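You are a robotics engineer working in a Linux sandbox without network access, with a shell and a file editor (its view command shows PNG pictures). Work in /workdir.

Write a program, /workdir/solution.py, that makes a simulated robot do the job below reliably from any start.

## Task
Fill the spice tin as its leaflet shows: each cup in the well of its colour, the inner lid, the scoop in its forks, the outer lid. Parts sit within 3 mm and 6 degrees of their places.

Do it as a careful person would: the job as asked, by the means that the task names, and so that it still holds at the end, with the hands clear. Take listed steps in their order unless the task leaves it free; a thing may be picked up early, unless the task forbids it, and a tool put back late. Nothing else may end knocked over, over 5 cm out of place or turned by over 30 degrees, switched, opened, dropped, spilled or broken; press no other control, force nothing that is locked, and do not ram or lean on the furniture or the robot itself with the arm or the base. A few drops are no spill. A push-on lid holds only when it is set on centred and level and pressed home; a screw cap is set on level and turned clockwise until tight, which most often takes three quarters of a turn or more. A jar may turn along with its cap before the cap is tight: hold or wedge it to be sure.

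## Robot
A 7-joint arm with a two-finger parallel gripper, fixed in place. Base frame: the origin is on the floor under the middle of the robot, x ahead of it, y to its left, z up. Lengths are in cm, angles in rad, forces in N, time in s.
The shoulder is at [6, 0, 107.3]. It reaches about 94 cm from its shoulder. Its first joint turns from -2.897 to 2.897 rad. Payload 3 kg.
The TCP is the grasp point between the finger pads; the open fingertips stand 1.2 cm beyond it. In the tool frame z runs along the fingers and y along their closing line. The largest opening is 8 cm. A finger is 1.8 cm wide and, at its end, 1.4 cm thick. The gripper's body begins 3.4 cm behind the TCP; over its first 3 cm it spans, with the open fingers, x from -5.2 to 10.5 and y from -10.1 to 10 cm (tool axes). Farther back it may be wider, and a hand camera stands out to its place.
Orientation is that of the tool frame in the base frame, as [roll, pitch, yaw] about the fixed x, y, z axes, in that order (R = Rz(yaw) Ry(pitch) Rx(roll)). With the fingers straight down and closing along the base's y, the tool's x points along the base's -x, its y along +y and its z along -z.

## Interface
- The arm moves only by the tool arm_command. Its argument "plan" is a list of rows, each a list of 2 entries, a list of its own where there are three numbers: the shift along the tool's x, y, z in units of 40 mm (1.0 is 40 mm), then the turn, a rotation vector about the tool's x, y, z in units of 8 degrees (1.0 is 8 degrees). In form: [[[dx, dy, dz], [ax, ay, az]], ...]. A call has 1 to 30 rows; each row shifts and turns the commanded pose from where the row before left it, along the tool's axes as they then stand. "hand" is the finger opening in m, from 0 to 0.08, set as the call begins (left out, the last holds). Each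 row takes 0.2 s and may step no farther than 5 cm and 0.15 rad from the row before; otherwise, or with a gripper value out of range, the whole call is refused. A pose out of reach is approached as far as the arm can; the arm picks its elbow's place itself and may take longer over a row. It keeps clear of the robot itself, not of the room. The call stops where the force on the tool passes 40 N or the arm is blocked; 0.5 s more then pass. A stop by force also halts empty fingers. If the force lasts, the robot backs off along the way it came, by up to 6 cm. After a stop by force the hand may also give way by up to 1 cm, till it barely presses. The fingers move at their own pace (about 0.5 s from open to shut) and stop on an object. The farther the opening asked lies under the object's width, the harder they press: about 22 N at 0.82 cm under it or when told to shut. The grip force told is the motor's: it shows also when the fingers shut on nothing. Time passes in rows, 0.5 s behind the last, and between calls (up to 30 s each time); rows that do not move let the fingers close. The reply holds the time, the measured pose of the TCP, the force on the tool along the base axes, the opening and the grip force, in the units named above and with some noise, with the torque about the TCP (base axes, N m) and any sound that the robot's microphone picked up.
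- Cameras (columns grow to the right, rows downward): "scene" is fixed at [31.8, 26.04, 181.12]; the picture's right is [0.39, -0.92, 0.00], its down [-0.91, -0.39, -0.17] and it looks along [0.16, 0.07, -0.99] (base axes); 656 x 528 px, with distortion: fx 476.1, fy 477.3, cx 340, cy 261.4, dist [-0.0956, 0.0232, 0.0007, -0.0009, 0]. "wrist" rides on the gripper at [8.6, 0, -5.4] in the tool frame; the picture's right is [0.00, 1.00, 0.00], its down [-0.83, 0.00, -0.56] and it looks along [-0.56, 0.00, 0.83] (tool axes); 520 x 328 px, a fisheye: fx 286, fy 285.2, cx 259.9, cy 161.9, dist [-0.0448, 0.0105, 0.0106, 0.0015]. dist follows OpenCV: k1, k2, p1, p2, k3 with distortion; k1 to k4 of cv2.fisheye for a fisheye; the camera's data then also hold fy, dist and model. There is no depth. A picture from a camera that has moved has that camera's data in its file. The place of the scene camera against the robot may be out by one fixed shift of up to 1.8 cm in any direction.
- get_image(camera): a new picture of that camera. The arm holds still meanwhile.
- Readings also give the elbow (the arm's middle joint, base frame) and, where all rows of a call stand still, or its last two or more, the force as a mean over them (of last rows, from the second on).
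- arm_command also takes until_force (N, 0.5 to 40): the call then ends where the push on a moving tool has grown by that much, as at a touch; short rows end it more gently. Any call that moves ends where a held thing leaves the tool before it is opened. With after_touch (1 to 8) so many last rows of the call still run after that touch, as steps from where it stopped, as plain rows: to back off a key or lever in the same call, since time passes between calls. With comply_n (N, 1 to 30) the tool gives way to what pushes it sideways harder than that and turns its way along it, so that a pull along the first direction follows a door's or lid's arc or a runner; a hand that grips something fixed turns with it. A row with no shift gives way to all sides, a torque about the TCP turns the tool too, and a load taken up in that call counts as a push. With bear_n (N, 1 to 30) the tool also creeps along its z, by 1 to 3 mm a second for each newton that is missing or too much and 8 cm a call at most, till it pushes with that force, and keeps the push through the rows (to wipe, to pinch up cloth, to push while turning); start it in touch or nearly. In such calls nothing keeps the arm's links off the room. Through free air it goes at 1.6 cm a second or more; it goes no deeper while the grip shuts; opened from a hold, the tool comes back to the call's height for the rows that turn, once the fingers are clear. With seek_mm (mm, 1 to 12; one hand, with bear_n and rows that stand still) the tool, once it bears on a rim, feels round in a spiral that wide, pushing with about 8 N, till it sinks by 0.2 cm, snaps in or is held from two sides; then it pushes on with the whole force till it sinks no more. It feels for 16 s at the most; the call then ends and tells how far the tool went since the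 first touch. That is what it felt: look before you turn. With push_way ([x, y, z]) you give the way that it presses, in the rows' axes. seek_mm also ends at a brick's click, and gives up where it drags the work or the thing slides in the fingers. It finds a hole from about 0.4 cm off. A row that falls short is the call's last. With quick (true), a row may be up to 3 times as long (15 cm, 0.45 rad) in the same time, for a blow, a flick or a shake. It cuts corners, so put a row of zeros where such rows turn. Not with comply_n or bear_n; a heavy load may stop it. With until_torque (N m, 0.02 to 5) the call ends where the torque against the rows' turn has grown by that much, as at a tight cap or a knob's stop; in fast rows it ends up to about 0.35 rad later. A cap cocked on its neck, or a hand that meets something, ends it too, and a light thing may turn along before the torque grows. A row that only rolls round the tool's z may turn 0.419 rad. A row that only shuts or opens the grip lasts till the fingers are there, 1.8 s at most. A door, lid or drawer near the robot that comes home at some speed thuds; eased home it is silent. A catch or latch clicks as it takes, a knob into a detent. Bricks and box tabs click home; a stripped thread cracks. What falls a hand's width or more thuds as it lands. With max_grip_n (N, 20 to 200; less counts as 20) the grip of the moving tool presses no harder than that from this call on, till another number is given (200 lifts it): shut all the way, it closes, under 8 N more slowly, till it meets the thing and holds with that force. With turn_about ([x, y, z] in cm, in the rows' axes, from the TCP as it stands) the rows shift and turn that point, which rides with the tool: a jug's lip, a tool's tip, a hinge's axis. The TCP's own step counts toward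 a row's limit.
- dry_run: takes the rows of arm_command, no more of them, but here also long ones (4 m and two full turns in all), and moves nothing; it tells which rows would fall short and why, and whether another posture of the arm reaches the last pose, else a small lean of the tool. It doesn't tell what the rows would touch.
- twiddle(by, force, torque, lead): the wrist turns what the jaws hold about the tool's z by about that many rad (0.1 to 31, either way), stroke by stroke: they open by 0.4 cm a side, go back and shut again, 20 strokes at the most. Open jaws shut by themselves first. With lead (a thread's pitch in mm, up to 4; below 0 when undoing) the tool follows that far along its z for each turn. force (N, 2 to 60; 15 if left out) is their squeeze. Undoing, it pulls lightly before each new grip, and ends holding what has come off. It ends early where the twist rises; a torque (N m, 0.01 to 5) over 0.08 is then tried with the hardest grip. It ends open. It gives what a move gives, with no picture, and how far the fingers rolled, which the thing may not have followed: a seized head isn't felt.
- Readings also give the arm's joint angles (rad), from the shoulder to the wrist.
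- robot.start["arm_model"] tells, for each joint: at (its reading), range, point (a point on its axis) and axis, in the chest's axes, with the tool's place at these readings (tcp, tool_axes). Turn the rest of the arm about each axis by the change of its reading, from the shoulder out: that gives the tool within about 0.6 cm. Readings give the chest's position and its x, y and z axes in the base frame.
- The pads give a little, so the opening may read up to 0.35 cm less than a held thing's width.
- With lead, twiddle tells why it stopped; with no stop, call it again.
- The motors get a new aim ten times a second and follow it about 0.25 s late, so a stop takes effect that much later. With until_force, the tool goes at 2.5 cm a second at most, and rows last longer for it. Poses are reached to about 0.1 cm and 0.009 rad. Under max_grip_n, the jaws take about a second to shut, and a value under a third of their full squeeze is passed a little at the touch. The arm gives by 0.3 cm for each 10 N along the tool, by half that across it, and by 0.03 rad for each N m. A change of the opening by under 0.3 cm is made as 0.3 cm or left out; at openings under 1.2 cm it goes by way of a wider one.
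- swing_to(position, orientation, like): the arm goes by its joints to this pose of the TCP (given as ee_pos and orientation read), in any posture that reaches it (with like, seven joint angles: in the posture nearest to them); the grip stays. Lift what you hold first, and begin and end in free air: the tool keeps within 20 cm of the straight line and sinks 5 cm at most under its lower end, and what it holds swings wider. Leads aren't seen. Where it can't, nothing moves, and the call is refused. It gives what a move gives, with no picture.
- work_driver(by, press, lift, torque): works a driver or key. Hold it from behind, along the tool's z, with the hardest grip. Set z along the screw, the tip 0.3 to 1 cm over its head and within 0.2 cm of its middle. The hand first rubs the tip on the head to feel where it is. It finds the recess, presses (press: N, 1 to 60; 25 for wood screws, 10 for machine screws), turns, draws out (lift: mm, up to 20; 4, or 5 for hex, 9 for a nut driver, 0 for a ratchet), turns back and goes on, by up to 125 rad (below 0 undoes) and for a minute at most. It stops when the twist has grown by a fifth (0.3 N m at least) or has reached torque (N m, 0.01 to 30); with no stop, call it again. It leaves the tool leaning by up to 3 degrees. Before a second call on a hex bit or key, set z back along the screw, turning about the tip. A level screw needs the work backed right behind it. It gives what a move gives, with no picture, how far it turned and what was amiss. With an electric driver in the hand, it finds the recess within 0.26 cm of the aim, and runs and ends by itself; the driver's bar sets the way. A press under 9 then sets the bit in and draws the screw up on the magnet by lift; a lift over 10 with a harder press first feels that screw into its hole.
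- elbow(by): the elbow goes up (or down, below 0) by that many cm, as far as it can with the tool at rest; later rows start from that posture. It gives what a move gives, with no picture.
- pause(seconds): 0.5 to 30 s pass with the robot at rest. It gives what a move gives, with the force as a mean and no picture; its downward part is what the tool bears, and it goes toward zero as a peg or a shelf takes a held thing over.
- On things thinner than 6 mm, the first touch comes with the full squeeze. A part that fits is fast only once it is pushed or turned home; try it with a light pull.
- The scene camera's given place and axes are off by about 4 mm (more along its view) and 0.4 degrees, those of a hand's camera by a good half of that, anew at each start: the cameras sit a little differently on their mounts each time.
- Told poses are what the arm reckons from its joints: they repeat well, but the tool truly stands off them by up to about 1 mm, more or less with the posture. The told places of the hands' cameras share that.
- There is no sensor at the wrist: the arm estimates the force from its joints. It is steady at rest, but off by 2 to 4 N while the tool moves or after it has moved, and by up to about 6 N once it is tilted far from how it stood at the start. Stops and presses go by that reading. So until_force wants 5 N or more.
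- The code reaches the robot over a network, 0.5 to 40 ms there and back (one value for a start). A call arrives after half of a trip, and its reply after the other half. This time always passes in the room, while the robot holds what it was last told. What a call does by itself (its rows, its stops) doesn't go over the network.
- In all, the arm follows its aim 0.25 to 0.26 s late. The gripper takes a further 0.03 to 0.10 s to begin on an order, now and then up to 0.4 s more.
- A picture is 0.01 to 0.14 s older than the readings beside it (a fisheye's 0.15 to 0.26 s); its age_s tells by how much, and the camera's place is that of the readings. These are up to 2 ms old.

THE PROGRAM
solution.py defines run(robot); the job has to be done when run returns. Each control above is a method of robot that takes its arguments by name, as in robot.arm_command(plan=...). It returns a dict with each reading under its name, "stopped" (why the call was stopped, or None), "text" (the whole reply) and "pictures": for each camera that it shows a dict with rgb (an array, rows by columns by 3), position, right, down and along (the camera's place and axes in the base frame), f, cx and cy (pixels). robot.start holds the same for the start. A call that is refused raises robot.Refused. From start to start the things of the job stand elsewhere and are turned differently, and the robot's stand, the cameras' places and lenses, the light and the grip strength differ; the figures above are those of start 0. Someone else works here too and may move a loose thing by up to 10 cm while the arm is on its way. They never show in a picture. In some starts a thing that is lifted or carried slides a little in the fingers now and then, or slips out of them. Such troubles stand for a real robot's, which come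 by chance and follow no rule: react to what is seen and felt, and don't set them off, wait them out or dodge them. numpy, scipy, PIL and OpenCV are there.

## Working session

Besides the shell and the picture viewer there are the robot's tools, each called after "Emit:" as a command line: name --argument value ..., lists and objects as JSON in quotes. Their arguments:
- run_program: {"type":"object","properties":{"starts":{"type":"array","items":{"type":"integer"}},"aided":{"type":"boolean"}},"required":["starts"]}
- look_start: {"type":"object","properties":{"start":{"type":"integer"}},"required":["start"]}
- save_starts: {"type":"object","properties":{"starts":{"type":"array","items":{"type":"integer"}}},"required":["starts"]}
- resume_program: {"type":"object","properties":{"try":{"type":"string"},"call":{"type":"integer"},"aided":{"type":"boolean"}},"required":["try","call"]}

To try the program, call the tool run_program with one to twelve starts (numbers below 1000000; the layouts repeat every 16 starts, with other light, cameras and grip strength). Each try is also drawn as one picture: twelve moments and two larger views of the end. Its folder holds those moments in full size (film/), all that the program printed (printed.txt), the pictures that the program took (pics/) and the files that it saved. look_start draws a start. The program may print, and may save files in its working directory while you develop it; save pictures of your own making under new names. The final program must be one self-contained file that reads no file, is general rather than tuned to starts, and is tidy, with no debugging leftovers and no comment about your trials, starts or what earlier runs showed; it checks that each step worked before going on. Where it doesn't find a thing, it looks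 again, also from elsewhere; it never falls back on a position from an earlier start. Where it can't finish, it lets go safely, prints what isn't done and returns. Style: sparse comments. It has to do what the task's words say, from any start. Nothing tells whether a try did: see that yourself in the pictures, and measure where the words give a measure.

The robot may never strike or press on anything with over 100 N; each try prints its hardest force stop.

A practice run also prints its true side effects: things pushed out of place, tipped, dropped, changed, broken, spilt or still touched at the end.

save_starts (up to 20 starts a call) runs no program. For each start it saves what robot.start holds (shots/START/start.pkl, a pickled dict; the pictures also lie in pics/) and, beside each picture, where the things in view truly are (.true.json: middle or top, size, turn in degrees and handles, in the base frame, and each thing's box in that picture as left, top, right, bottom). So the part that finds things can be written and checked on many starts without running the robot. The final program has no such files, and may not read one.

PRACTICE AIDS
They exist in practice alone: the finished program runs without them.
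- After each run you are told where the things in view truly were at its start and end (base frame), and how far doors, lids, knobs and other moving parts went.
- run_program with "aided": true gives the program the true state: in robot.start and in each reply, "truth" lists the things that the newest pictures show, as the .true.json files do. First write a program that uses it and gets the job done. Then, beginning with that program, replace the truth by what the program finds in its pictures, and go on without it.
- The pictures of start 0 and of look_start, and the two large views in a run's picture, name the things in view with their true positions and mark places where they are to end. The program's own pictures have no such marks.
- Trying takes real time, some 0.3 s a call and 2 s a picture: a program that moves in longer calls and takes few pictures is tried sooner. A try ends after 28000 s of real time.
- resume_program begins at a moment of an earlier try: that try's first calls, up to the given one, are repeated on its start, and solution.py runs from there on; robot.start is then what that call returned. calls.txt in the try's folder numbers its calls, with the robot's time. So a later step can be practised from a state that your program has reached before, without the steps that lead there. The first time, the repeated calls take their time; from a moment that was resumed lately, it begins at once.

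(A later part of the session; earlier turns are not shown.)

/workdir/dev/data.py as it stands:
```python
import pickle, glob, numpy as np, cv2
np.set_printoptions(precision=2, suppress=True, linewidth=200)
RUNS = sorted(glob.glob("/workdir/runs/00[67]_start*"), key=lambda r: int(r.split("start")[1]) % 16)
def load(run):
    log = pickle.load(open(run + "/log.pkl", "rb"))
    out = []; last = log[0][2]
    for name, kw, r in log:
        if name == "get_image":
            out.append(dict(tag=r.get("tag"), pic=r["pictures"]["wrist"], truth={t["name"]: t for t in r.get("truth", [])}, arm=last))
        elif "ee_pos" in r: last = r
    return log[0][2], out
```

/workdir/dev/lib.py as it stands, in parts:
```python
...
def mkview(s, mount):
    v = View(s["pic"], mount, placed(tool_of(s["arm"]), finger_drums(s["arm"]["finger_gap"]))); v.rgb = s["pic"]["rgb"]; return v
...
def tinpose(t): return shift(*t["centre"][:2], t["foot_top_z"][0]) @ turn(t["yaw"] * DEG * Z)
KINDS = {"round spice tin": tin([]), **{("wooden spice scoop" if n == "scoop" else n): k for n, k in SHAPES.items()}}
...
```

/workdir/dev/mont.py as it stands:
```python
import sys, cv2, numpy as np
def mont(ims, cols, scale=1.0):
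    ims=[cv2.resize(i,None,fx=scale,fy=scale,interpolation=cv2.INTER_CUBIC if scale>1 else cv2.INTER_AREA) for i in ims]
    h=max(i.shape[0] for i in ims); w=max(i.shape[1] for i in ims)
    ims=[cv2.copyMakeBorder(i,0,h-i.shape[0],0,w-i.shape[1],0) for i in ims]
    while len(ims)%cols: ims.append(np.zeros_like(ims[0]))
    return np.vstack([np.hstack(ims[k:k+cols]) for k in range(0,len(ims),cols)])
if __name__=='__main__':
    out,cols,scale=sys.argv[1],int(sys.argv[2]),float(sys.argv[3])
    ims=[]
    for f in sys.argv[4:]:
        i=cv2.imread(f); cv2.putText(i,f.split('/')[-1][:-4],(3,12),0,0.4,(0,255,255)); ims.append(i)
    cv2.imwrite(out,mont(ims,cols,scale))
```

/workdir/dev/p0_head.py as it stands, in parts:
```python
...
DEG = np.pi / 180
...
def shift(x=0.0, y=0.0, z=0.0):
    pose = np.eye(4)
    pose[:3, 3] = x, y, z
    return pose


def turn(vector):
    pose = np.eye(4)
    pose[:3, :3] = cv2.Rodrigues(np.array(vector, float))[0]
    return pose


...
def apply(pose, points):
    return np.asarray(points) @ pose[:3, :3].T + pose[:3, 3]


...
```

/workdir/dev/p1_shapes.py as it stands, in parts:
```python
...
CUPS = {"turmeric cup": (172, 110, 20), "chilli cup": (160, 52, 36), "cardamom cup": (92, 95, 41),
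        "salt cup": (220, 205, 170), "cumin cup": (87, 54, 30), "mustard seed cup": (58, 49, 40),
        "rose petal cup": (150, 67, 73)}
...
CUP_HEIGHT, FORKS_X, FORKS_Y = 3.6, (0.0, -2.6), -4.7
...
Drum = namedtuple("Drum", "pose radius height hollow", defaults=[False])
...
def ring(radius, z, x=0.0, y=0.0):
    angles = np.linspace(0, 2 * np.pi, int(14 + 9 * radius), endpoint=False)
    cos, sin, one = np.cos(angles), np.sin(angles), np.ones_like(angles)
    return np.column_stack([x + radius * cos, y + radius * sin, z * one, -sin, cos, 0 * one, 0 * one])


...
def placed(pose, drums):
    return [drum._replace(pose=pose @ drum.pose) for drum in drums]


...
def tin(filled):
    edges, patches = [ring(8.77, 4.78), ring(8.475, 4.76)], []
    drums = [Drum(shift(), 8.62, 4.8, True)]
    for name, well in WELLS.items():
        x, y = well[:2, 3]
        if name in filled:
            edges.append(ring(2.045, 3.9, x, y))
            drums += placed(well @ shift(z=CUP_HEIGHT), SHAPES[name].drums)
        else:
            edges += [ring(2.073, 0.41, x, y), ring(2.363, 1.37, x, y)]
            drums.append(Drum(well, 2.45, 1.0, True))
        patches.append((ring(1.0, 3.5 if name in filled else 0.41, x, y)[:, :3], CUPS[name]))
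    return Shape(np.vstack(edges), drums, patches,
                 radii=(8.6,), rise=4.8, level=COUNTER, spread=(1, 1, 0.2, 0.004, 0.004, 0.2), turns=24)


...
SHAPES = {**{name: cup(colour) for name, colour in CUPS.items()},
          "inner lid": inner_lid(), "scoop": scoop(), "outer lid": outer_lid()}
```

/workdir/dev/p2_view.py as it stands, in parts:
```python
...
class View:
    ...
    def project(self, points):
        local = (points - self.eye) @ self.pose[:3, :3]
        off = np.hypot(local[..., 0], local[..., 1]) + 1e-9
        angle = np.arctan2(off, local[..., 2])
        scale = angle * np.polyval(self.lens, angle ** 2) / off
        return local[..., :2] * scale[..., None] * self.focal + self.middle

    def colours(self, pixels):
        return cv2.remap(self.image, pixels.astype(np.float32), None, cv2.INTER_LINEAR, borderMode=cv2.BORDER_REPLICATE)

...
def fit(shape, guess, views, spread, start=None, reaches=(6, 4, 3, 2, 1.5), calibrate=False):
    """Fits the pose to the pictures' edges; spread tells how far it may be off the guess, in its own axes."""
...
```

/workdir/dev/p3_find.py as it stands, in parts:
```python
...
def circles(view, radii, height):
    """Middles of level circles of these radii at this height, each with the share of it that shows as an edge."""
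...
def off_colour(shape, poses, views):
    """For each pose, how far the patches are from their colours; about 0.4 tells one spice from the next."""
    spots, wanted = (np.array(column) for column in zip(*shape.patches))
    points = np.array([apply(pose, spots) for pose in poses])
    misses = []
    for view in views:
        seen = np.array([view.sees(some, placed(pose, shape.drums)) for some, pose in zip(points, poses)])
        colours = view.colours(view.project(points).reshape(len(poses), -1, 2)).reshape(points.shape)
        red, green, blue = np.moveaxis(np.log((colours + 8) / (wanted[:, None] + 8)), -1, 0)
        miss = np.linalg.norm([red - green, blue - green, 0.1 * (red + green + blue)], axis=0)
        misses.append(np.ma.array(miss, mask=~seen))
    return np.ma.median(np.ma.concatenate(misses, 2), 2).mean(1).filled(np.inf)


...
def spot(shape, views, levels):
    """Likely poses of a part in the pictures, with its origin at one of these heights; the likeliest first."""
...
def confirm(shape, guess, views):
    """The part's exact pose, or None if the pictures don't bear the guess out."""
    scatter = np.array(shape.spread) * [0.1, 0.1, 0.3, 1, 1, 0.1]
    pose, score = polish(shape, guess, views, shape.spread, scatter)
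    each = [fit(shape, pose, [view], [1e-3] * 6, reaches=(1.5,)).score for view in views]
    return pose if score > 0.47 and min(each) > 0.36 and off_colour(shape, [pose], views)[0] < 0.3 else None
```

```bash
cd /workdir/dev && cat > t13.py <<'E'
from lib import *
M = pickle.load(open("/tmp/mounts.pkl", "rb"))
for r in RUNS:
    st, sh = load(r); n = "round spice tin"; k = KINDS[n]
    S = [s for s in sh if s["tag"] == n][-2:]
    t = S[-1]["truth"][n]; V = [mkview(s, M[r]) for s in S]
    g = tinpose(t)
    c = [x for v in V for x in circles(v, k.radii, k.level + k.rise) if np.linalg.norm(x[1][:2] - g[:2, 3]) < 1]
    sp = spot(k, V, [k.level])
    print(r[-7:], [round(float(x[0]), 2) for x in c], off_colour(k, [g, g @ turn(7 * DEG * Z)], V[:1]), off_colour(k, [g], V), round(fit(k, g, V, k.spread).score, 2), len(sp), sp and confirm(k, sp[0], V) is not None)
E
python t13.py
```

```text
start16 [0.89, 0.86] [0.2  0.22] [0.29] 0.72 0 []
start17 [0.85, 0.89] [0.14 0.16] [0.19] 0.7 1 True
start18 [0.87, 0.87] [0.16 0.18] [0.24] 0.75 1 True
start19 [0.86, 0.87] [0.22 0.23] [0.22] 0.69 1 True
_start4 [0.86, 0.88] [0.18 0.21] [0.23] 0.7 1 True
start21 [0.86, 0.88] [0.18 0.21] [0.22] 0.75 1 True
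_start6 [0.89, 0.87] [0.17 0.18] [0.25] 0.77 1 True
start23 [0.86, 0.88] [0.14 0.15] [0.2] 0.77 1 True
start24 [0.83, 0.86] [0.19 0.22] [0.25] 0.74 1 True
start25 [0.88, 0.86] [0.18 0.19] [0.24] 0.76 1 True
start10 [0.85, 0.88] [0.15 0.18] [0.19] 0.77 1 True
start27 [0.87, 0.86] [0.17 0.18] [0.22] 0.75 1 True
start28 [0.86, 0.87] [0.16 0.17] [0.24] 0.76 1 True
start29 [0.87, 0.89] [0.18 0.21] [0.25] 0.68 1 True
start30 [0.89, 0.87] [0.16 0.17] [0.2] 0.76 1 True
start15 [0.86, 0.84] [0.22 0.25] [0.26] 0.74 1 True
```

```bash
cd /workdir/dev && sed -i 's/return np.ma.median(np.ma.concatenate(misses, 2), 2).mean(1).filled(np.inf)/return np.ma.median(np.ma.median(np.ma.concatenate(misses, 2), 2), 1).filled(np.inf)/' p3_find.py && python t13.py | head -5;  OMP_NUM_THREADS=1 OPENBLAS_NUM_THREADS=1 timeout 570 python t12.py
```

```text
start16 [0.89, 0.86] [0.22 0.24] [0.29] 0.72 0 []
start17 [0.85, 0.89] [0.15 0.15] [0.14] 0.7 1 True
start18 [0.87, 0.87] [0.14 0.16] [0.22] 0.75 1 True
start19 [0.86, 0.87] [0.14 0.15] [0.15] 0.69 1 True
_start4 [0.86, 0.88] [0.18 0.19] [0.2] 0.7 1 Truemultiprocessing.pool.RemoteTraceback: 
"""
Traceback (most recent call last):
  File "/workdir/dev/t12.py", line 24, in one
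    p2, tool = plan_grasp(n, pose, j.target(n), j.obstacles(n), 0)
                                   ~~~~~~~~^^^
  File "/workdir/dev/p6_job.py", line 25, in target
    return levelled(self.places["inner lid" if name == "scoop" else "tin"][0]) @ SEATS[name]
                    ~~~~~~~~~~~^^^^^^^^^^^^^^^^^^^^^^^^^^^^^^^^^^^^^^^^^^^
KeyError: 'tin'
"""

The above exception was the direct cause of the following exception:

Traceback (most recent call last):
  File "/workdir/dev/t12.py", line 32, in <module>
    with Pool(2) as p: print("\n".join(p.map(one, RUNS)))
                                       ~~~~~^^^^^^^^^^^
KeyError: 'tin'
```

```bash
cd /workdir/dev && cat > t14.py <<'E'
from lib import *
M = pickle.load(open("/tmp/mounts.pkl", "rb"))
n = "round spice tin"; k = KINDS[n]
for r in RUNS[:2]:
    st, sh = load(r)
    for s in [s for s in sh if s["tag"] == n]:
        v = mkview(s, M[r]); g = tinpose(s["truth"][n])
        print([np.median(v.colours(v.project(apply(g, p))[None])[0], 0).round().astype(int).tolist() for p, c in k.patches], off_colour(k, [g @ turn(a * DEG * Z) for a in (0, 7, 60, 120, 180)], [v]))
print(CUPS.values())
E
python t14.py
```

```text
[[133, 93, 16], [84, 29, 18], [47, 53, 22], [118, 111, 86], [97, 78, 53], [69, 63, 50], [133, 71, 77]] [0.18 0.21 0.51 0.59 0.6 ]
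[[143, 106, 40], [105, 43, 30], [39, 44, 19], [76, 72, 56], [80, 61, 39], [48, 44, 35], [120, 62, 66]] [0.22 0.28 0.5  0.56 0.58]
[[112, 78, 5], [91, 27, 16], [35, 40, 14], [76, 72, 56], [87, 69, 47], [42, 37, 29], [115, 56, 62]] [0.26 0.29 0.53 0.64 0.65]
[[155, 112, 28], [89, 30, 19], [41, 48, 20], [69, 66, 52], [77, 59, 38], [53, 50, 40], [130, 65, 71]] [0.22 0.24 0.52 0.62 0.58]
[[133, 101, 45], [109, 48, 36], [53, 58, 36], [66, 62, 48], [68, 55, 39], [47, 45, 37], [129, 71, 74]] [0.32 0.32 0.51 0.6  0.6 ]
[[160, 103, 13], [140, 49, 32], [93, 96, 39], [128, 113, 92], [64, 39, 20], [47, 39, 29], [152, 77, 76]] [0.13 0.11 0.47 0.52 0.57]
[[182, 122, 35], [143, 49, 33], [98, 101, 42], [138, 123, 99], [44, 27, 13], [62, 51, 38], [155, 80, 79]] [0.15 0.21 0.5  0.55 0.6 ]
[[168, 108, 8], [135, 43, 27], [84, 88, 35], [141, 126, 103], [49, 29, 14], [46, 38, 27], [160, 79, 79]] [0.2  0.2  0.57 0.55 0.62]
[[175, 116, 26], [137, 48, 32], [97, 102, 42], [143, 127, 101], [52, 32, 16], [43, 36, 26], [154, 76, 77]] [0.15 0.15 0.54 0.54 0.64]
[[167, 115, 49], [151, 60, 43], [113, 114, 55], [162, 146, 116], [69, 53, 39], [56, 49, 37], [160, 81, 82]] [0.14 0.17 0.56 0.69 0.63]
dict_values([(172, 110, 20), (160, 52, 36), (92, 95, 41), (220, 205, 170), (87, 54, 30), (58, 49, 40), (150, 67, 73)])
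```

```bash
cd /workdir/dev && python - <<'E'
s=open('p1_shapes.py').read()
s=s.replace('''            drums += placed(well @ shift(z=CUP_HEIGHT), SHAPES[name].drums)
''','''            drums += placed(well @ shift(z=CUP_HEIGHT), SHAPES[name].drums)
            patches.append((ring(1.0, 3.5, x, y)[:, :3], CUPS[name]))
''').replace('''            drums.append(Drum(well, 2.45, 1.0, True))
        patches.append((ring(1.0, 3.5 if name in filled else 0.41, x, y)[:, :3], CUPS[name]))
''','''            drums.append(Drum(well, 2.45, 1.0, True))
            patches.append((ring(1.0, 0.41, x, y)[:, :3], 0.7 * np.array(CUPS[name]) + 5))
''')
open('p1_shapes.py','w').write(s)
E
python t13.py;  OMP_NUM_THREADS=1 OPENBLAS_NUM_THREADS=1 timeout 570 python t12.py
```

```text
start16 [0.89, 0.86] [0.15 0.17] [0.19] 0.72 1 True
start17 [0.85, 0.89] [0.15 0.12] [0.15] 0.7 1 True
start18 [0.87, 0.87] [0.15 0.14] [0.16] 0.75 1 True
start19 [0.86, 0.87] [0.12 0.13] [0.12] 0.69 1 True
_start4 [0.86, 0.88] [0.15 0.15] [0.13] 0.7 1 True
start21 [0.86, 0.88] [0.11 0.11] [0.15] 0.75 1 True
_start6 [0.89, 0.87] [0.15 0.15] [0.19] 0.77 1 True
start23 [0.86, 0.88] [0.12 0.12] [0.12] 0.77 1 True
start24 [0.83, 0.86] [0.17 0.14] [0.16] 0.74 1 True
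start25 [0.88, 0.86] [0.12 0.12] [0.16] 0.76 1 True
start10 [0.85, 0.88] [0.14 0.13] [0.14] 0.77 1 True
start27 [0.87, 0.86] [0.12 0.13] [0.1] 0.75 1 True
start28 [0.86, 0.87] [0.12 0.13] [0.15] 0.76 1 True
start29 [0.87, 0.89] [0.1  0.11] [0.12] 0.68 1 True
start30 [0.89, 0.87] [0.15 0.15] [0.15] 0.76 1 True
start15 [0.86, 0.84] [0.09 0.12] [0.17] 0.74 1 True
start16 turme 0.0,-0.8 p0 t7>4 | chill 0.0,-0.4 p0 t-3>17 | salt  0.0,-0.4 p0 t5>-45 | musta -0.0,-0.4 p0 t-3>85 | carda 0.3,0.0 p0 t6>73 | cumin -0.3,-0.0 p0 t-45>21 | rose  0.3,0.0 p0 t9>-37 | inner -0.0,2.4 p4 t-6>49 | scoop -3.5,0.8 p0 t-106>24 | outer -0.0,5.3 p0 t3>4
start17 turme 0.0,-0.8 p0 t18>2 | chill -0.0,-0.4 p0 t-27>-84 | salt  0.0,-0.4 p0 t-1>30 | musta -0.0,-0.4 p0 t3>-30 | carda 0.3,0.0 p0 t2>-26 | cumin -0.2,-0.0 p12 t-122>-93 | rose  -0.3,-0.0 p0 t-3>35 | inner -0.0,2.4 p0 t79>-88 | scoop -3.5,0.8 p0 t68>91 | outer -0.0,5.3 p4 t-7>2
start18 turme 0.0,-0.8 p0 t-6>-2 | chill 0.0,-0.4 p0 t-2>54 | salt  0.0,-0.4 p0 t-37>-2 | musta 0.0,-0.4 p0 t-13>-57 | carda -0.3,-0.0 p0 t-2>-67 | cumin -0.3,-0.0 p0 t2>63 | rose  0.3,0.0 p0 t-1>-2 | inner -0.0,2.5 p0 t11>-2 | scoop -3.5,0.8 p0 t-114>61 | outer -0.0,5.3 p0 t-6>-2
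start19 turme 0.0,-0.8 p0 t-3>-6 | chill 0.0,-0.4 p0 t-6>-7 | salt  0.0,-0.4 p0 t0>-61 | musta 0.0,-0.4 p0 t6>50 | carda -0.3,-0.0 p0 t96>59 | cumin 0.3,0.0 p0 t2>-5 | rose  -0.3,-0.0 p0 t-3>-71 | inner -0.1,2.4 p24 t-11>99 | scoop -3.5,0.8 p0 t60>-10 | outer 0.0,5.3 p0 t3>-6
_start4 rose petal cup tilt 19.6 15 yaw 131.6 | turme 0.0,-0.8 p0 t-7>6 | chill 0.0,-0.4 p0 t-4>-80 | salt  0.0,-0.4 p0 t-3>33 | musta 0.0,-0.4 p0 t-11>-26 | carda 0.3,-0.0 p0 t29>-22 | cumin -0.3,-0.0 p0 t4>-89 | rose  -0.3,-0.0 p0 t31>39 | inner -0.0,2.5 p0 t-18>6 | scoop -3.5,0.8 p0 t68>95 | outer -0.0,5.3 p0 t-3>6
start21 turme 0.0,-0.8 p0 t-6>-7 | chill -0.0,-0.4 p0 t6>-6 | salt  0.0,-0.4 p0 t1>-72 | musta -0.0,-0.4 p0 t2>57 | carda 0.3,0.0 p0 t-7>49 | cumin -0.3,-0.0 p0 t3>-8 | rose  0.3,-0.0 p0 t26>-62 | inner -0.0,2.5 p0 t78>-82 | scoop -3.5,0.8 p0 t-117>-3 | outer 0.0,5.3 p0 t-6>-7
_start6 turme -0.0,-0.8 p0 t-9>6 | chill 0.0,-0.4 p0 t7>19 | salt  -0.0,-0.4 p0 t3>-43 | musta 0.0,-0.4 p0 t-7>87 | carda 0.3,0.0 p0 t3>75 | cumin -0.3,-0.0 p0 t-2>24 | rose  0.3,0.0 p0 t-4>-35 | inner -0.0,2.4 p4 t-15>111 | scoop -3.5,0.8 p0 t-108>26 | outer lid !!! no way to grip the outer lid
start23 turme 0.0,-0.8 p0 t-7>-2 | chill 0.0,-0.4 p0 t-39>-87 | salt  0.0,-0.4 p0 t25>26 | musta 0.0,-0.4 p0 t6>-35 | carda 0.3,0.0 p0 t99>-29 | cumin 0.3,0.0 p0 t5>83 | rose  -0.3,-0.0 p0 t72>31 | inner -0.0,2.5 p0 t43>-32 | scoop -3.5,0.8 p0 t59>87 | outer -0.0,5.3 p0 t7>-2
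start24 turme 0.0,-0.8 p0 t4>-7 | chill 0.0,-0.4 p0 t-2>62 | salt  -0.0,-0.4 p0 t-39>9 | musta 0.0,-0.4 p0 t-1>-48 | carda -0.3,-0.0 p0 t5>-58 | cumin -0.3,-0.0 p0 t-6>74 | rose  0.3,0.0 p0 t5>7 | inner -0.0,2.5 p0 t89>-82 | scoop -3.5,0.8 p0 t66>-109 | outer 0.0,5.3 p0 t1>-7
start25 turme 0.0,-0.8 p0 t-4>-5 | chill 0.0,-0.4 p0 t-23>11 | salt  0.0,-0.4 p0 t3>-46 | musta 0.0,-0.4 p0 t-11>65 | carda -0.3,-0.0 p0 t-4>76 | cumin 0.3,0.0 p0 t-13>9 | rose  -0.3,-0.0 p0 t4>-55 | inner -0.0,2.4 p0 t28>-35 | scoop -3.5,0.8 p0 t68>5 | outer -0.3,5.5 p28 t-1>-5
start10 turme 0.1,-0.4 p8 t-36>2 | chill 0.0,-0.4 p0 t-35>-83 | salt  0.0,-0.4 p0 t3>29 | musta -0.0,-0.4 p0 t-62>-31 | carda 0.3,0.0 p0 t-5>-26 | cumin 0.3,-0.0 p0 t20>86 | rose  -0.3,-0.0 p0 t87>35 | inner -0.0,2.5 p0 t-9>17 | scoop -3.5,0.8 p0 t62>91 | outer -0.2,5.5 p16 t-8>2
start27 turme 0.1,-0.4 p8 t7>4 | chill -0.0,-0.4 p0 t-5>85 | salt  0.0,-0.4 p0 t2>17 | musta -0.0,-0.4 p0 t-26>-46 | carda 0.3,0.0 p0 t-3>-37 | cumin 0.3,0.0 p0 t-5>72 | rose  -0.3,-0.0 p0 t-1>21 | inner -0.0,2.5 p0 t-6>19 | scoop -3.5,0.8 p0 t57>76 | outer -0.0,5.3 p0 t-6>4
start28 turme 0.0,-0.8 p0 t-1>-3 | chill 0.0,-0.4 p0 t-6>-19 | salt  0.0,-0.4 p0 t-3>-74 | musta -0.0,-0.4 p4 t-0>39 | carda -0.3,-0.0 p0 t1>46 | cumin 0.2,-0.0 p8 t4>-16 | rose  -0.3,-0.0 p0 t-7>-82 | inner 0.0,2.4 p4 t33>-63 | scoop -3.5,0.8 p0 t76>-21 | outer -0.2,5.5 p20 t-1>-3
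start29 wooden spice scoop tilt 0.7 0 yaw -4.6 | turme -0.0,-0.8 p0 t5>5 | chill 0.0,-0.4 p0 t-1>89 | salt  0.0,-0.4 p0 t-31>39 | musta -0.0,-0.4 p0 t14>-23 | carda -0.3,-0.0 p0 t-1>-28 | cumin 0.3,0.0 p0 t-6>-79 | rose  0.3,-0.0 p4 t6>32 | inner 0.0,2.4 p0 t-54>50 | scoop -3.5,0.8 p0 t70>-84 | outer -0.0,5.3 p4 t-6>5
start30 cardamom cup tilt 20.0 17 yaw 167.5 | turme 0.0,-0.8 p0 t-7>1 | chill 0.0,-0.4 p0 t4>1 | salt  0.0,-0.4 p0 t-5>-55 | musta 0.0,-0.4 p0 t-5>56 | carda -0.3,-0.0 p0 t-49>66 | cumin 0.3,0.0 p0 t7>1 | rose  -0.3,-0.0 p0 t2>-64 | inner -0.0,2.5 p0 t42>-29 | scoop -3.5,0.8 p0 t67>-3 | outer 0.0,5.3 p0 t-7>1
start15 turme -0.0,-0.8 p0 t5>2 | chill 0.0,-0.4 p0 t-7>-12 | salt  -0.0,-0.4 p0 t25>-80 | musta 0.0,-0.4 p0 t36>52 | carda 0.5,-0.4 p12 t2>42 | cumin -0.1,-0.1 p24 t10>-15 | rose  0.3,0.0 p0 t7>-67 | inner -0.0,2.4 p0 t-55>62 | scoop -3.5,0.8 p0 t42>172 | outer -0.0,5.3 p0 t-2>2
```

```bash
cd /workdir/dev && ls && cat build.sh && cat p0_head.py p1_shapes.py p2_view.py
```

```text
base.py
build.sh
bundle.py
collect.py
data.py
dbg_rec.py
lib.py
m1.py
m2.py
m3.py
m4.py
mont.py
moved.py
p0_head.py
p1_shapes.py
p2_view.py
p3_find.py
p4_arm.py
p5_plan.py
p6_job.py
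s1.py
s2.py
t1.py
t10.py
t11.py
t12.py
t13.py
t14.py
t2.py
t3.py
t4.py
t5.py
t6.py
t7.py
t8.py
t9.py
vis.py
#!/bin/bash
cd /workdir/dev
if [ "$1" = final ]; then cat p[0-9]_*.py > ../solution.py; else cat p[0-9]_*.py dbg_rec.py > ../solution.py; fi
python -m py_compile ../solution.py && wc -l ../solution.py
"""Fills the spice tin: middle cup, six ring cups, inner lid, scoop, outer lid.

Lengths are in cm and angles in rad; a pose is a 4 x 4 matrix. Parts are found in the hand
camera's pictures by fitting the edges of their known shapes.
"""
from collections import namedtuple
from functools import lru_cache
from itertools import product

import cv2
import numpy as np
from scipy.spatial.transform import Rotation

DEG = np.pi / 180
X, Y, Z = np.eye(3)


class Trouble(Exception):
    """A step that did not work out."""


# ---------------------------------------------------------------- geometry

def shift(x=0.0, y=0.0, z=0.0):
    pose = np.eye(4)
    pose[:3, 3] = x, y, z
    return pose


def turn(vector):
    pose = np.eye(4)
    pose[:3, :3] = cv2.Rodrigues(np.array(vector, float))[0]
    return pose


def moved(pose, step):
    return pose @ shift(*step[:3]) @ turn(step[3:])


def step_to(start, end):
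    step = inverse(start) @ end
    return np.array([*step[:3, 3], *Rotation.from_matrix(step[:3, :3]).as_rotvec()])


def between(start, end, share):
    return moved(start, share * step_to(start, end))


def inverse(pose):
    return np.linalg.inv(pose)


def apply(pose, points):
    return np.asarray(points) @ pose[:3, :3].T + pose[:3, 3]


def unit(vectors):
    return vectors / (np.linalg.norm(vectors, axis=-1, keepdims=True) + 1e-12)


def wrap(angle, middle=0.0):
    return (angle - middle + np.pi) % (2 * np.pi) - np.pi + middle


def yaw_of(pose):
    return np.arctan2(pose[..., 1, 0] - pose[..., 0, 1], pose[..., 0, 0] + pose[..., 1, 1])


def tilt_of(pose):
    return np.arccos(np.clip(pose[2, 2], -1, 1))


def levelled(pose):
    return shift(*pose[:3, 3]) @ turn(yaw_of(pose) * Z)


def apart(a, b):
    return np.linalg.norm(a[:2, 3] - b[:2, 3])


# ---------------------------------------------------------------- shapes

COUNTER, BOARD = 74.0, 74.8
CUPS = {"turmeric cup": (172, 110, 20), "chilli cup": (160, 52, 36), "cardamom cup": (92, 95, 41),
        "salt cup": (220, 205, 170), "cumin cup": (87, 54, 30), "mustard seed cup": (58, 49, 40),
        "rose petal cup": (150, 67, 73)}
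WOOD, BLACK = (180, 128, 70), (40, 35, 28)
WELLS = dict(zip(CUPS, [shift(z=0.4)] + [turn(i * 60 * DEG * Z) @ shift(5.785, 0, 0.4) for i in range(6)]))
CUP_HEIGHT, FORKS_X, FORKS_Y = 3.6, (0.0, -2.6), -4.7

# An upright cylinder on its pose; a hollow one is a bare wall.
Drum = namedtuple("Drum", "pose radius height hollow", defaults=[False])

# edges: rows of point, direction and bulge (the outline of a rounded part lies that far beside the point)
# patches: points with their colour
# radii, rise: the circles that the part is spotted by, and their height over its origin
# level: the height of the origin at rest
# spread: how far a first guess of the pose may be off
# turns: how many ways round to try
Shape = namedtuple("Shape", "edges drums patches radii rise level spread turns")


def ring(radius, z, x=0.0, y=0.0):
    angles = np.linspace(0, 2 * np.pi, int(14 + 9 * radius), endpoint=False)
    cos, sin, one = np.cos(angles), np.sin(angles), np.ones_like(angles)
    return np.column_stack([x + radius * cos, y + radius * sin, z * one, -sin, cos, 0 * one, 0 * one])


def line(start, end, count, bulge=0.0):
    way = np.subtract(end, start)
    return np.array([[*(start + way * (i + 0.5) / count), *unit(way), bulge] for i in range(count)])


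def rod(start, end, count, radius):
    return np.vstack([line(start, end, count, radius), line(start, end, count, -radius)])


def placed(pose, drums):
    return [drum._replace(pose=pose @ drum.pose) for drum in drums]


def cup(colour):
    """The origin is the middle of the rim."""
    edges = [ring(2.28, 0), ring(2.045, -0.1), ring(2.22, -3.59), rod([0, 0, -3.2], [0, 0, -0.4], 5, 2.26)]
    drums = [Drum(shift(z=-3.55), 2.28, 3.0), Drum(shift(z=-0.6), 2.16, 0.55, True)]
    return Shape(np.vstack(edges), drums, [(ring(0.8, -0.5)[:, :3], colour)],
                 radii=(2.1,), rise=-0.1, level=BOARD + CUP_HEIGHT, spread=(1, 1, 0.5, 0.2, 0.2, 1e-3), turns=1)


def tin(filled):
    edges, patches = [ring(8.77, 4.78), ring(8.475, 4.76)], []
    drums = [Drum(shift(), 8.62, 4.8, True)]
    for name, well in WELLS.items():
        x, y = well[:2, 3]
        if name in filled:
            edges.append(ring(2.045, 3.9, x, y))
            drums += placed(well @ shift(z=CUP_HEIGHT), SHAPES[name].drums)
            patches.append((ring(1.0, 3.5, x, y)[:, :3], CUPS[name]))
        else:
            edges += [ring(2.073, 0.41, x, y), ring(2.363, 1.37, x, y)]
            drums.append(Drum(well, 2.45, 1.0, True))
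            patches.append((ring(1.0, 0.41, x, y)[:, :3], 0.7 * np.array(CUPS[name]) + 5))
    return Shape(np.vstack(edges), drums, patches,
                 radii=(8.6,), rise=4.8, level=COUNTER, spread=(1, 1, 0.2, 0.004, 0.004, 0.2), turns=24)


def inner_lid():
    edges, patches = [ring(8.72, 0.79), ring(0.99, 2.38)], []
    drums = [Drum(shift(), 8.72, 0.79), Drum(shift(), 0.99, 2.38)]
    for x in FORKS_X:
        edges += [line([x + side, FORKS_Y - 1.1, 0.9], [x + side, FORKS_Y + 1.1, 0.9], 6) for side in (-0.3, 0.3)]
        edges += [line([x - 0.3, FORKS_Y + y, 1.6], [x + 0.3, FORKS_Y + y, 1.6], 2) for y in (-1.09, -0.7, 0.7, 1.09)]
        drums += [Drum(shift(x, FORKS_Y + y), 0.3, 1.6) for y in (-0.9, 0.9)]
        patches.append((line([x, FORKS_Y - 0.6, 1], [x, FORKS_Y + 0.6, 1], 6)[:, :3], WOOD))
    return Shape(np.vstack(edges), drums, patches,
                 radii=(8.72,), rise=0.8, level=BOARD, spread=(1, 1, 0.5, 0.05, 0.05, 0.2), turns=45)


def outer_lid():
    edges = [ring(9.16, 3.79), ring(9.14, 0.0), ring(6.54, 3.59), ring(1.37, 5.75), ring(1.32, 4.36)]
    drums = [Drum(shift(), 9.16, 3.6), Drum(shift(z=4.36), 1.35, 1.39)]
    return Shape(np.vstack(edges), drums, [(ring(0.9, 5.75)[:, :3], BLACK)],
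                 radii=(6.54, 9.16), rise=3.7, level=BOARD, spread=(1, 1, 0.5, 0.05, 0.05, 1e-3), turns=1)


def scoop():
    """The origin lies on the handle's axis, in the middle of the bowl."""
    edges = [rod([-5.4, 0, 0], [-1.2, 0, 0], 16, 0.62), ring(1.227, 0.57), ring(0.975, 0.59),
             line([-5.63, -0.3, 0.5], [-5.63, 0.3, 0.5], 3)]
    drums = [Drum(shift(z=-0.55), 1.2, 1.1), Drum(shift(-5.6) @ turn(90 * DEG * Y), 0.45, 4.4)]
    return Shape(np.vstack(edges), drums, [(line([-5, 0, 0.5], [-1.6, 0, 0.5], 12)[:, :3], WOOD)],
                 radii=(1.0, 1.22), rise=0.55, level=BOARD + 1.1, spread=(1, 1, 0.5, 0.05, 0.05, 0.2), turns=36)


SHAPES = {**{name: cup(colour) for name, colour in CUPS.items()},
          "inner lid": inner_lid(), "scoop": scoop(), "outer lid": outer_lid()}


# ---------------------------------------------------------------- camera

Fit = namedtuple("Fit", "pose score")


def finger_drums(gap):
    return [Drum(shift(0, side * (gap / 2 + out), z), radius, height) for side in (-1, 1)
            for out, z, radius, height in [(0.7, -1.0, 1.3, 2.4), (1.6, -3.4, 1.9, 2.7), (3.2, -4.4, 2.1, 2.5)]]


def hidden(points, eye, drums, skin=0.07):
    """Which points the drums hide from the eye; a point in a drum's skin is not hidden by that alone."""
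    inward = inverse(np.array([drum.pose for drum in drums]))
    radius, height, hollow = np.array([drum[1:] for drum in drums]).T[..., None]
    start = inward[:, :3, :3] @ points.T + inward[:, :3, 3:]
    way = inward[:, :3, :3] @ (eye - points).T + 1e-9
    square = (way[:, :2] ** 2).sum(1)
    nearest = -(start[:, :2] * way[:, :2]).sum(1) / square
    chord = nearest ** 2 - ((start[:, :2] ** 2).sum(1) - (radius - skin * (1 - hollow)) ** 2) / square
    enters, leaves = nearest - np.sqrt(np.abs(chord)), nearest + np.sqrt(np.abs(chord))
    foot, top = -start[:, 2] / way[:, 2], (height - skin - start[:, 2]) / way[:, 2]
    low, high = np.maximum(np.minimum(foot, top), 0), np.minimum(np.maximum(foot, top), 1)
    through_wall = (low < enters) & (enters < high) | (low < leaves) & (leaves < high)
    through_body = np.maximum(low, enters) < np.minimum(high, leaves)
    return ((chord > 0) & np.where(hollow, through_wall, through_body)).any(0)


class View:
    """One picture of the hand camera. mount is the camera's error of place and turn; blockers hide parts of it."""

    def __init__(self, picture, mount, blockers):
        self.image = cv2.GaussianBlur(np.asarray(picture["rgb"], np.float32), (0, 0), 0.7)
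        axes = np.column_stack([picture["right"], picture["down"], picture["along"]])
        self.told = shift(*picture["position"]) @ turn(Rotation.from_matrix(axes).as_rotvec())
        self.focal = np.array([picture["f"], picture["fy"]])
        self.middle = np.array([picture["cx"], picture["cy"]])
        self.lens = [*picture["dist"][::-1], 1.0]
        self.blockers = blockers
        self.remount(mount)

    def remount(self, mount):
        self.mount = mount
        self.pose = moved(self.told, mount)
        self.eye = self.pose[:3, 3]

    def project(self, points):
        local = (points - self.eye) @ self.pose[:3, :3]
        off = np.hypot(local[..., 0], local[..., 1]) + 1e-9
        angle = np.arctan2(off, local[..., 2])
        scale = angle * np.polyval(self.lens, angle ** 2) / off
        return local[..., :2] * scale[..., None] * self.focal + self.middle

    def colours(self, pixels):
        return cv2.remap(self.image, pixels.astype(np.float32), None, cv2.INTER_LINEAR, borderMode=cv2.BORDER_REPLICATE)

    def sees(self, points, drums=()):
        pixels = self.project(points)
        seen = ((pixels > 3) & (pixels < np.array(self.image.shape[1::-1]) - 4)).all(-1)
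        seen[seen] = ~hidden(points[seen], self.eye, [*self.blockers, *drums])
        return seen

    def outline(self, shape, pose):
        """The visible edge points of a shape, with their directions."""
        points, ways = apply(pose, shape.edges[:, :3]), shape.edges[:, 3:6] @ pose[:3, :3].T
        points = points + shape.edges[:, 6:] * unit(np.cross(ways, self.eye - points))
        seen = self.sees(points, placed(pose, shape.drums))
        return points[seen], ways[seen]

    def match(self, points, ways, reach):
        """Seeks an edge across each point: its offset in pixels, its clearness, and the pixels per cm of shift."""
        near = self.project(points[:, None] + 0.01 * np.vstack([[0, 0, 0], np.eye(3)]))
        pixels, rates = near[:, 0], (near[:, 1:] - near[:, :1]) / 0.01
        along = unit(np.einsum("ni,nij->nj", ways, rates))
        across = along[:, ::-1] * [-1, 1]
        steps = np.arange(-reach - 1, reach + 1.01, 0.25)
        cut = pixels[:, None] + across[:, None] * steps[:, None]
        before, behind = self.colours(cut - along[:, None]), self.colours(cut + along[:, None])
        profile = (before + behind) / 2
        slope = np.linalg.norm(profile[:, 4:] - profile[:, :-4], axis=2)
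        askew = np.linalg.norm(behind - before, axis=2)[:, 3:-3] / 2
        left, middle, right = slope[:, :-2], slope[:, 1:-1], slope[:, 2:]
        clear = (middle >= left) * (middle > right) * middle ** 2 / (middle ** 2 + 4 * askew ** 2 + 9)
        offsets = steps[3:-3] + 0.125 * np.clip((right - left) / (np.abs(2 * middle - left - right) + 1e-6), -1, 1)
        best = np.arange(len(points)), (clear * np.sqrt(middle) * np.exp(-0.5 * (offsets / reach) ** 2)).argmax(1)
        return offsets[best], clear[best], np.einsum("nij,nj->ni", rates, across)


def fit(shape, guess, views, spread, start=None, reaches=(6, 4, 3, 2, 1.5), calibrate=False):
    """Fits the pose to the pictures' edges; spread tells how far it may be off the guess, in its own axes."""
    stiffness = 1 / np.array([*spread, *[0.3] * 3, *[0.008] * 3]) ** 2
    free = 12 if calibrate else 6
    pose, score = guess if start is None else start, 0.0
    for reach in reaches:
        found = []
        for view in views:
            points, ways = view.outline(shape, pose)
            if len(points):
                offsets, clear, rates = view.match(points, ways, reach)
                slopes = [sign * part @ frame[:3, :3] for sign, frame in [(1, pose), (-1, view.pose)]
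                          for part in (rates, np.cross(points - frame[:3, 3], rates))]
                found.append(np.column_stack([offsets, clear, *slopes]))
        if sum(map(len, found)) < 0.12 * len(shape.edges):
            return Fit(guess, 0.0)
        found = np.vstack(found)
        offsets, clear, slopes = found[:, 0], found[:, 1], found[:, 2:2 + free]
        pull = (stiffness * [*step_to(guess, pose), *views[0].mount])[:free]
        step = np.zeros(free)
        for _ in range(8):
            weights = clear / (1 + ((offsets - slopes @ step) / (0.3 * reach)) ** 2)
            step = np.linalg.solve(slopes.T * weights @ slopes + np.diag(stiffness[:free]),
                                   slopes.T @ (weights * offsets) - pull)
        pose = moved(pose, step[:6])
        for view in views if calibrate else []:
            view.remount(view.mount + step[6:])
        score = np.mean(clear * np.exp(-0.5 * ((offsets - slopes @ step) / 0.7) ** 2))
    return Fit(pose, score)


def polish(shape, guess, views, spread, scatter):
    """The best of many fits from scattered starts; one alone may catch on the wrong edges."""
    chance = np.random.default_rng(0)
    best = fit(shape, guess, views, spread)
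    for size, count in [(1.0, 20), (0.5, 10), (0.25, 6)]:
        starts = [moved(best.pose, size * chance.normal(size=6) * scatter) for _ in range(count)]
        fits = [fit(shape, guess, views, spread, start, (5, 3, 2, 2, 1.5)) for start in starts]
        best = max([best] + fits, key=lambda found: found.score)
    return best
```

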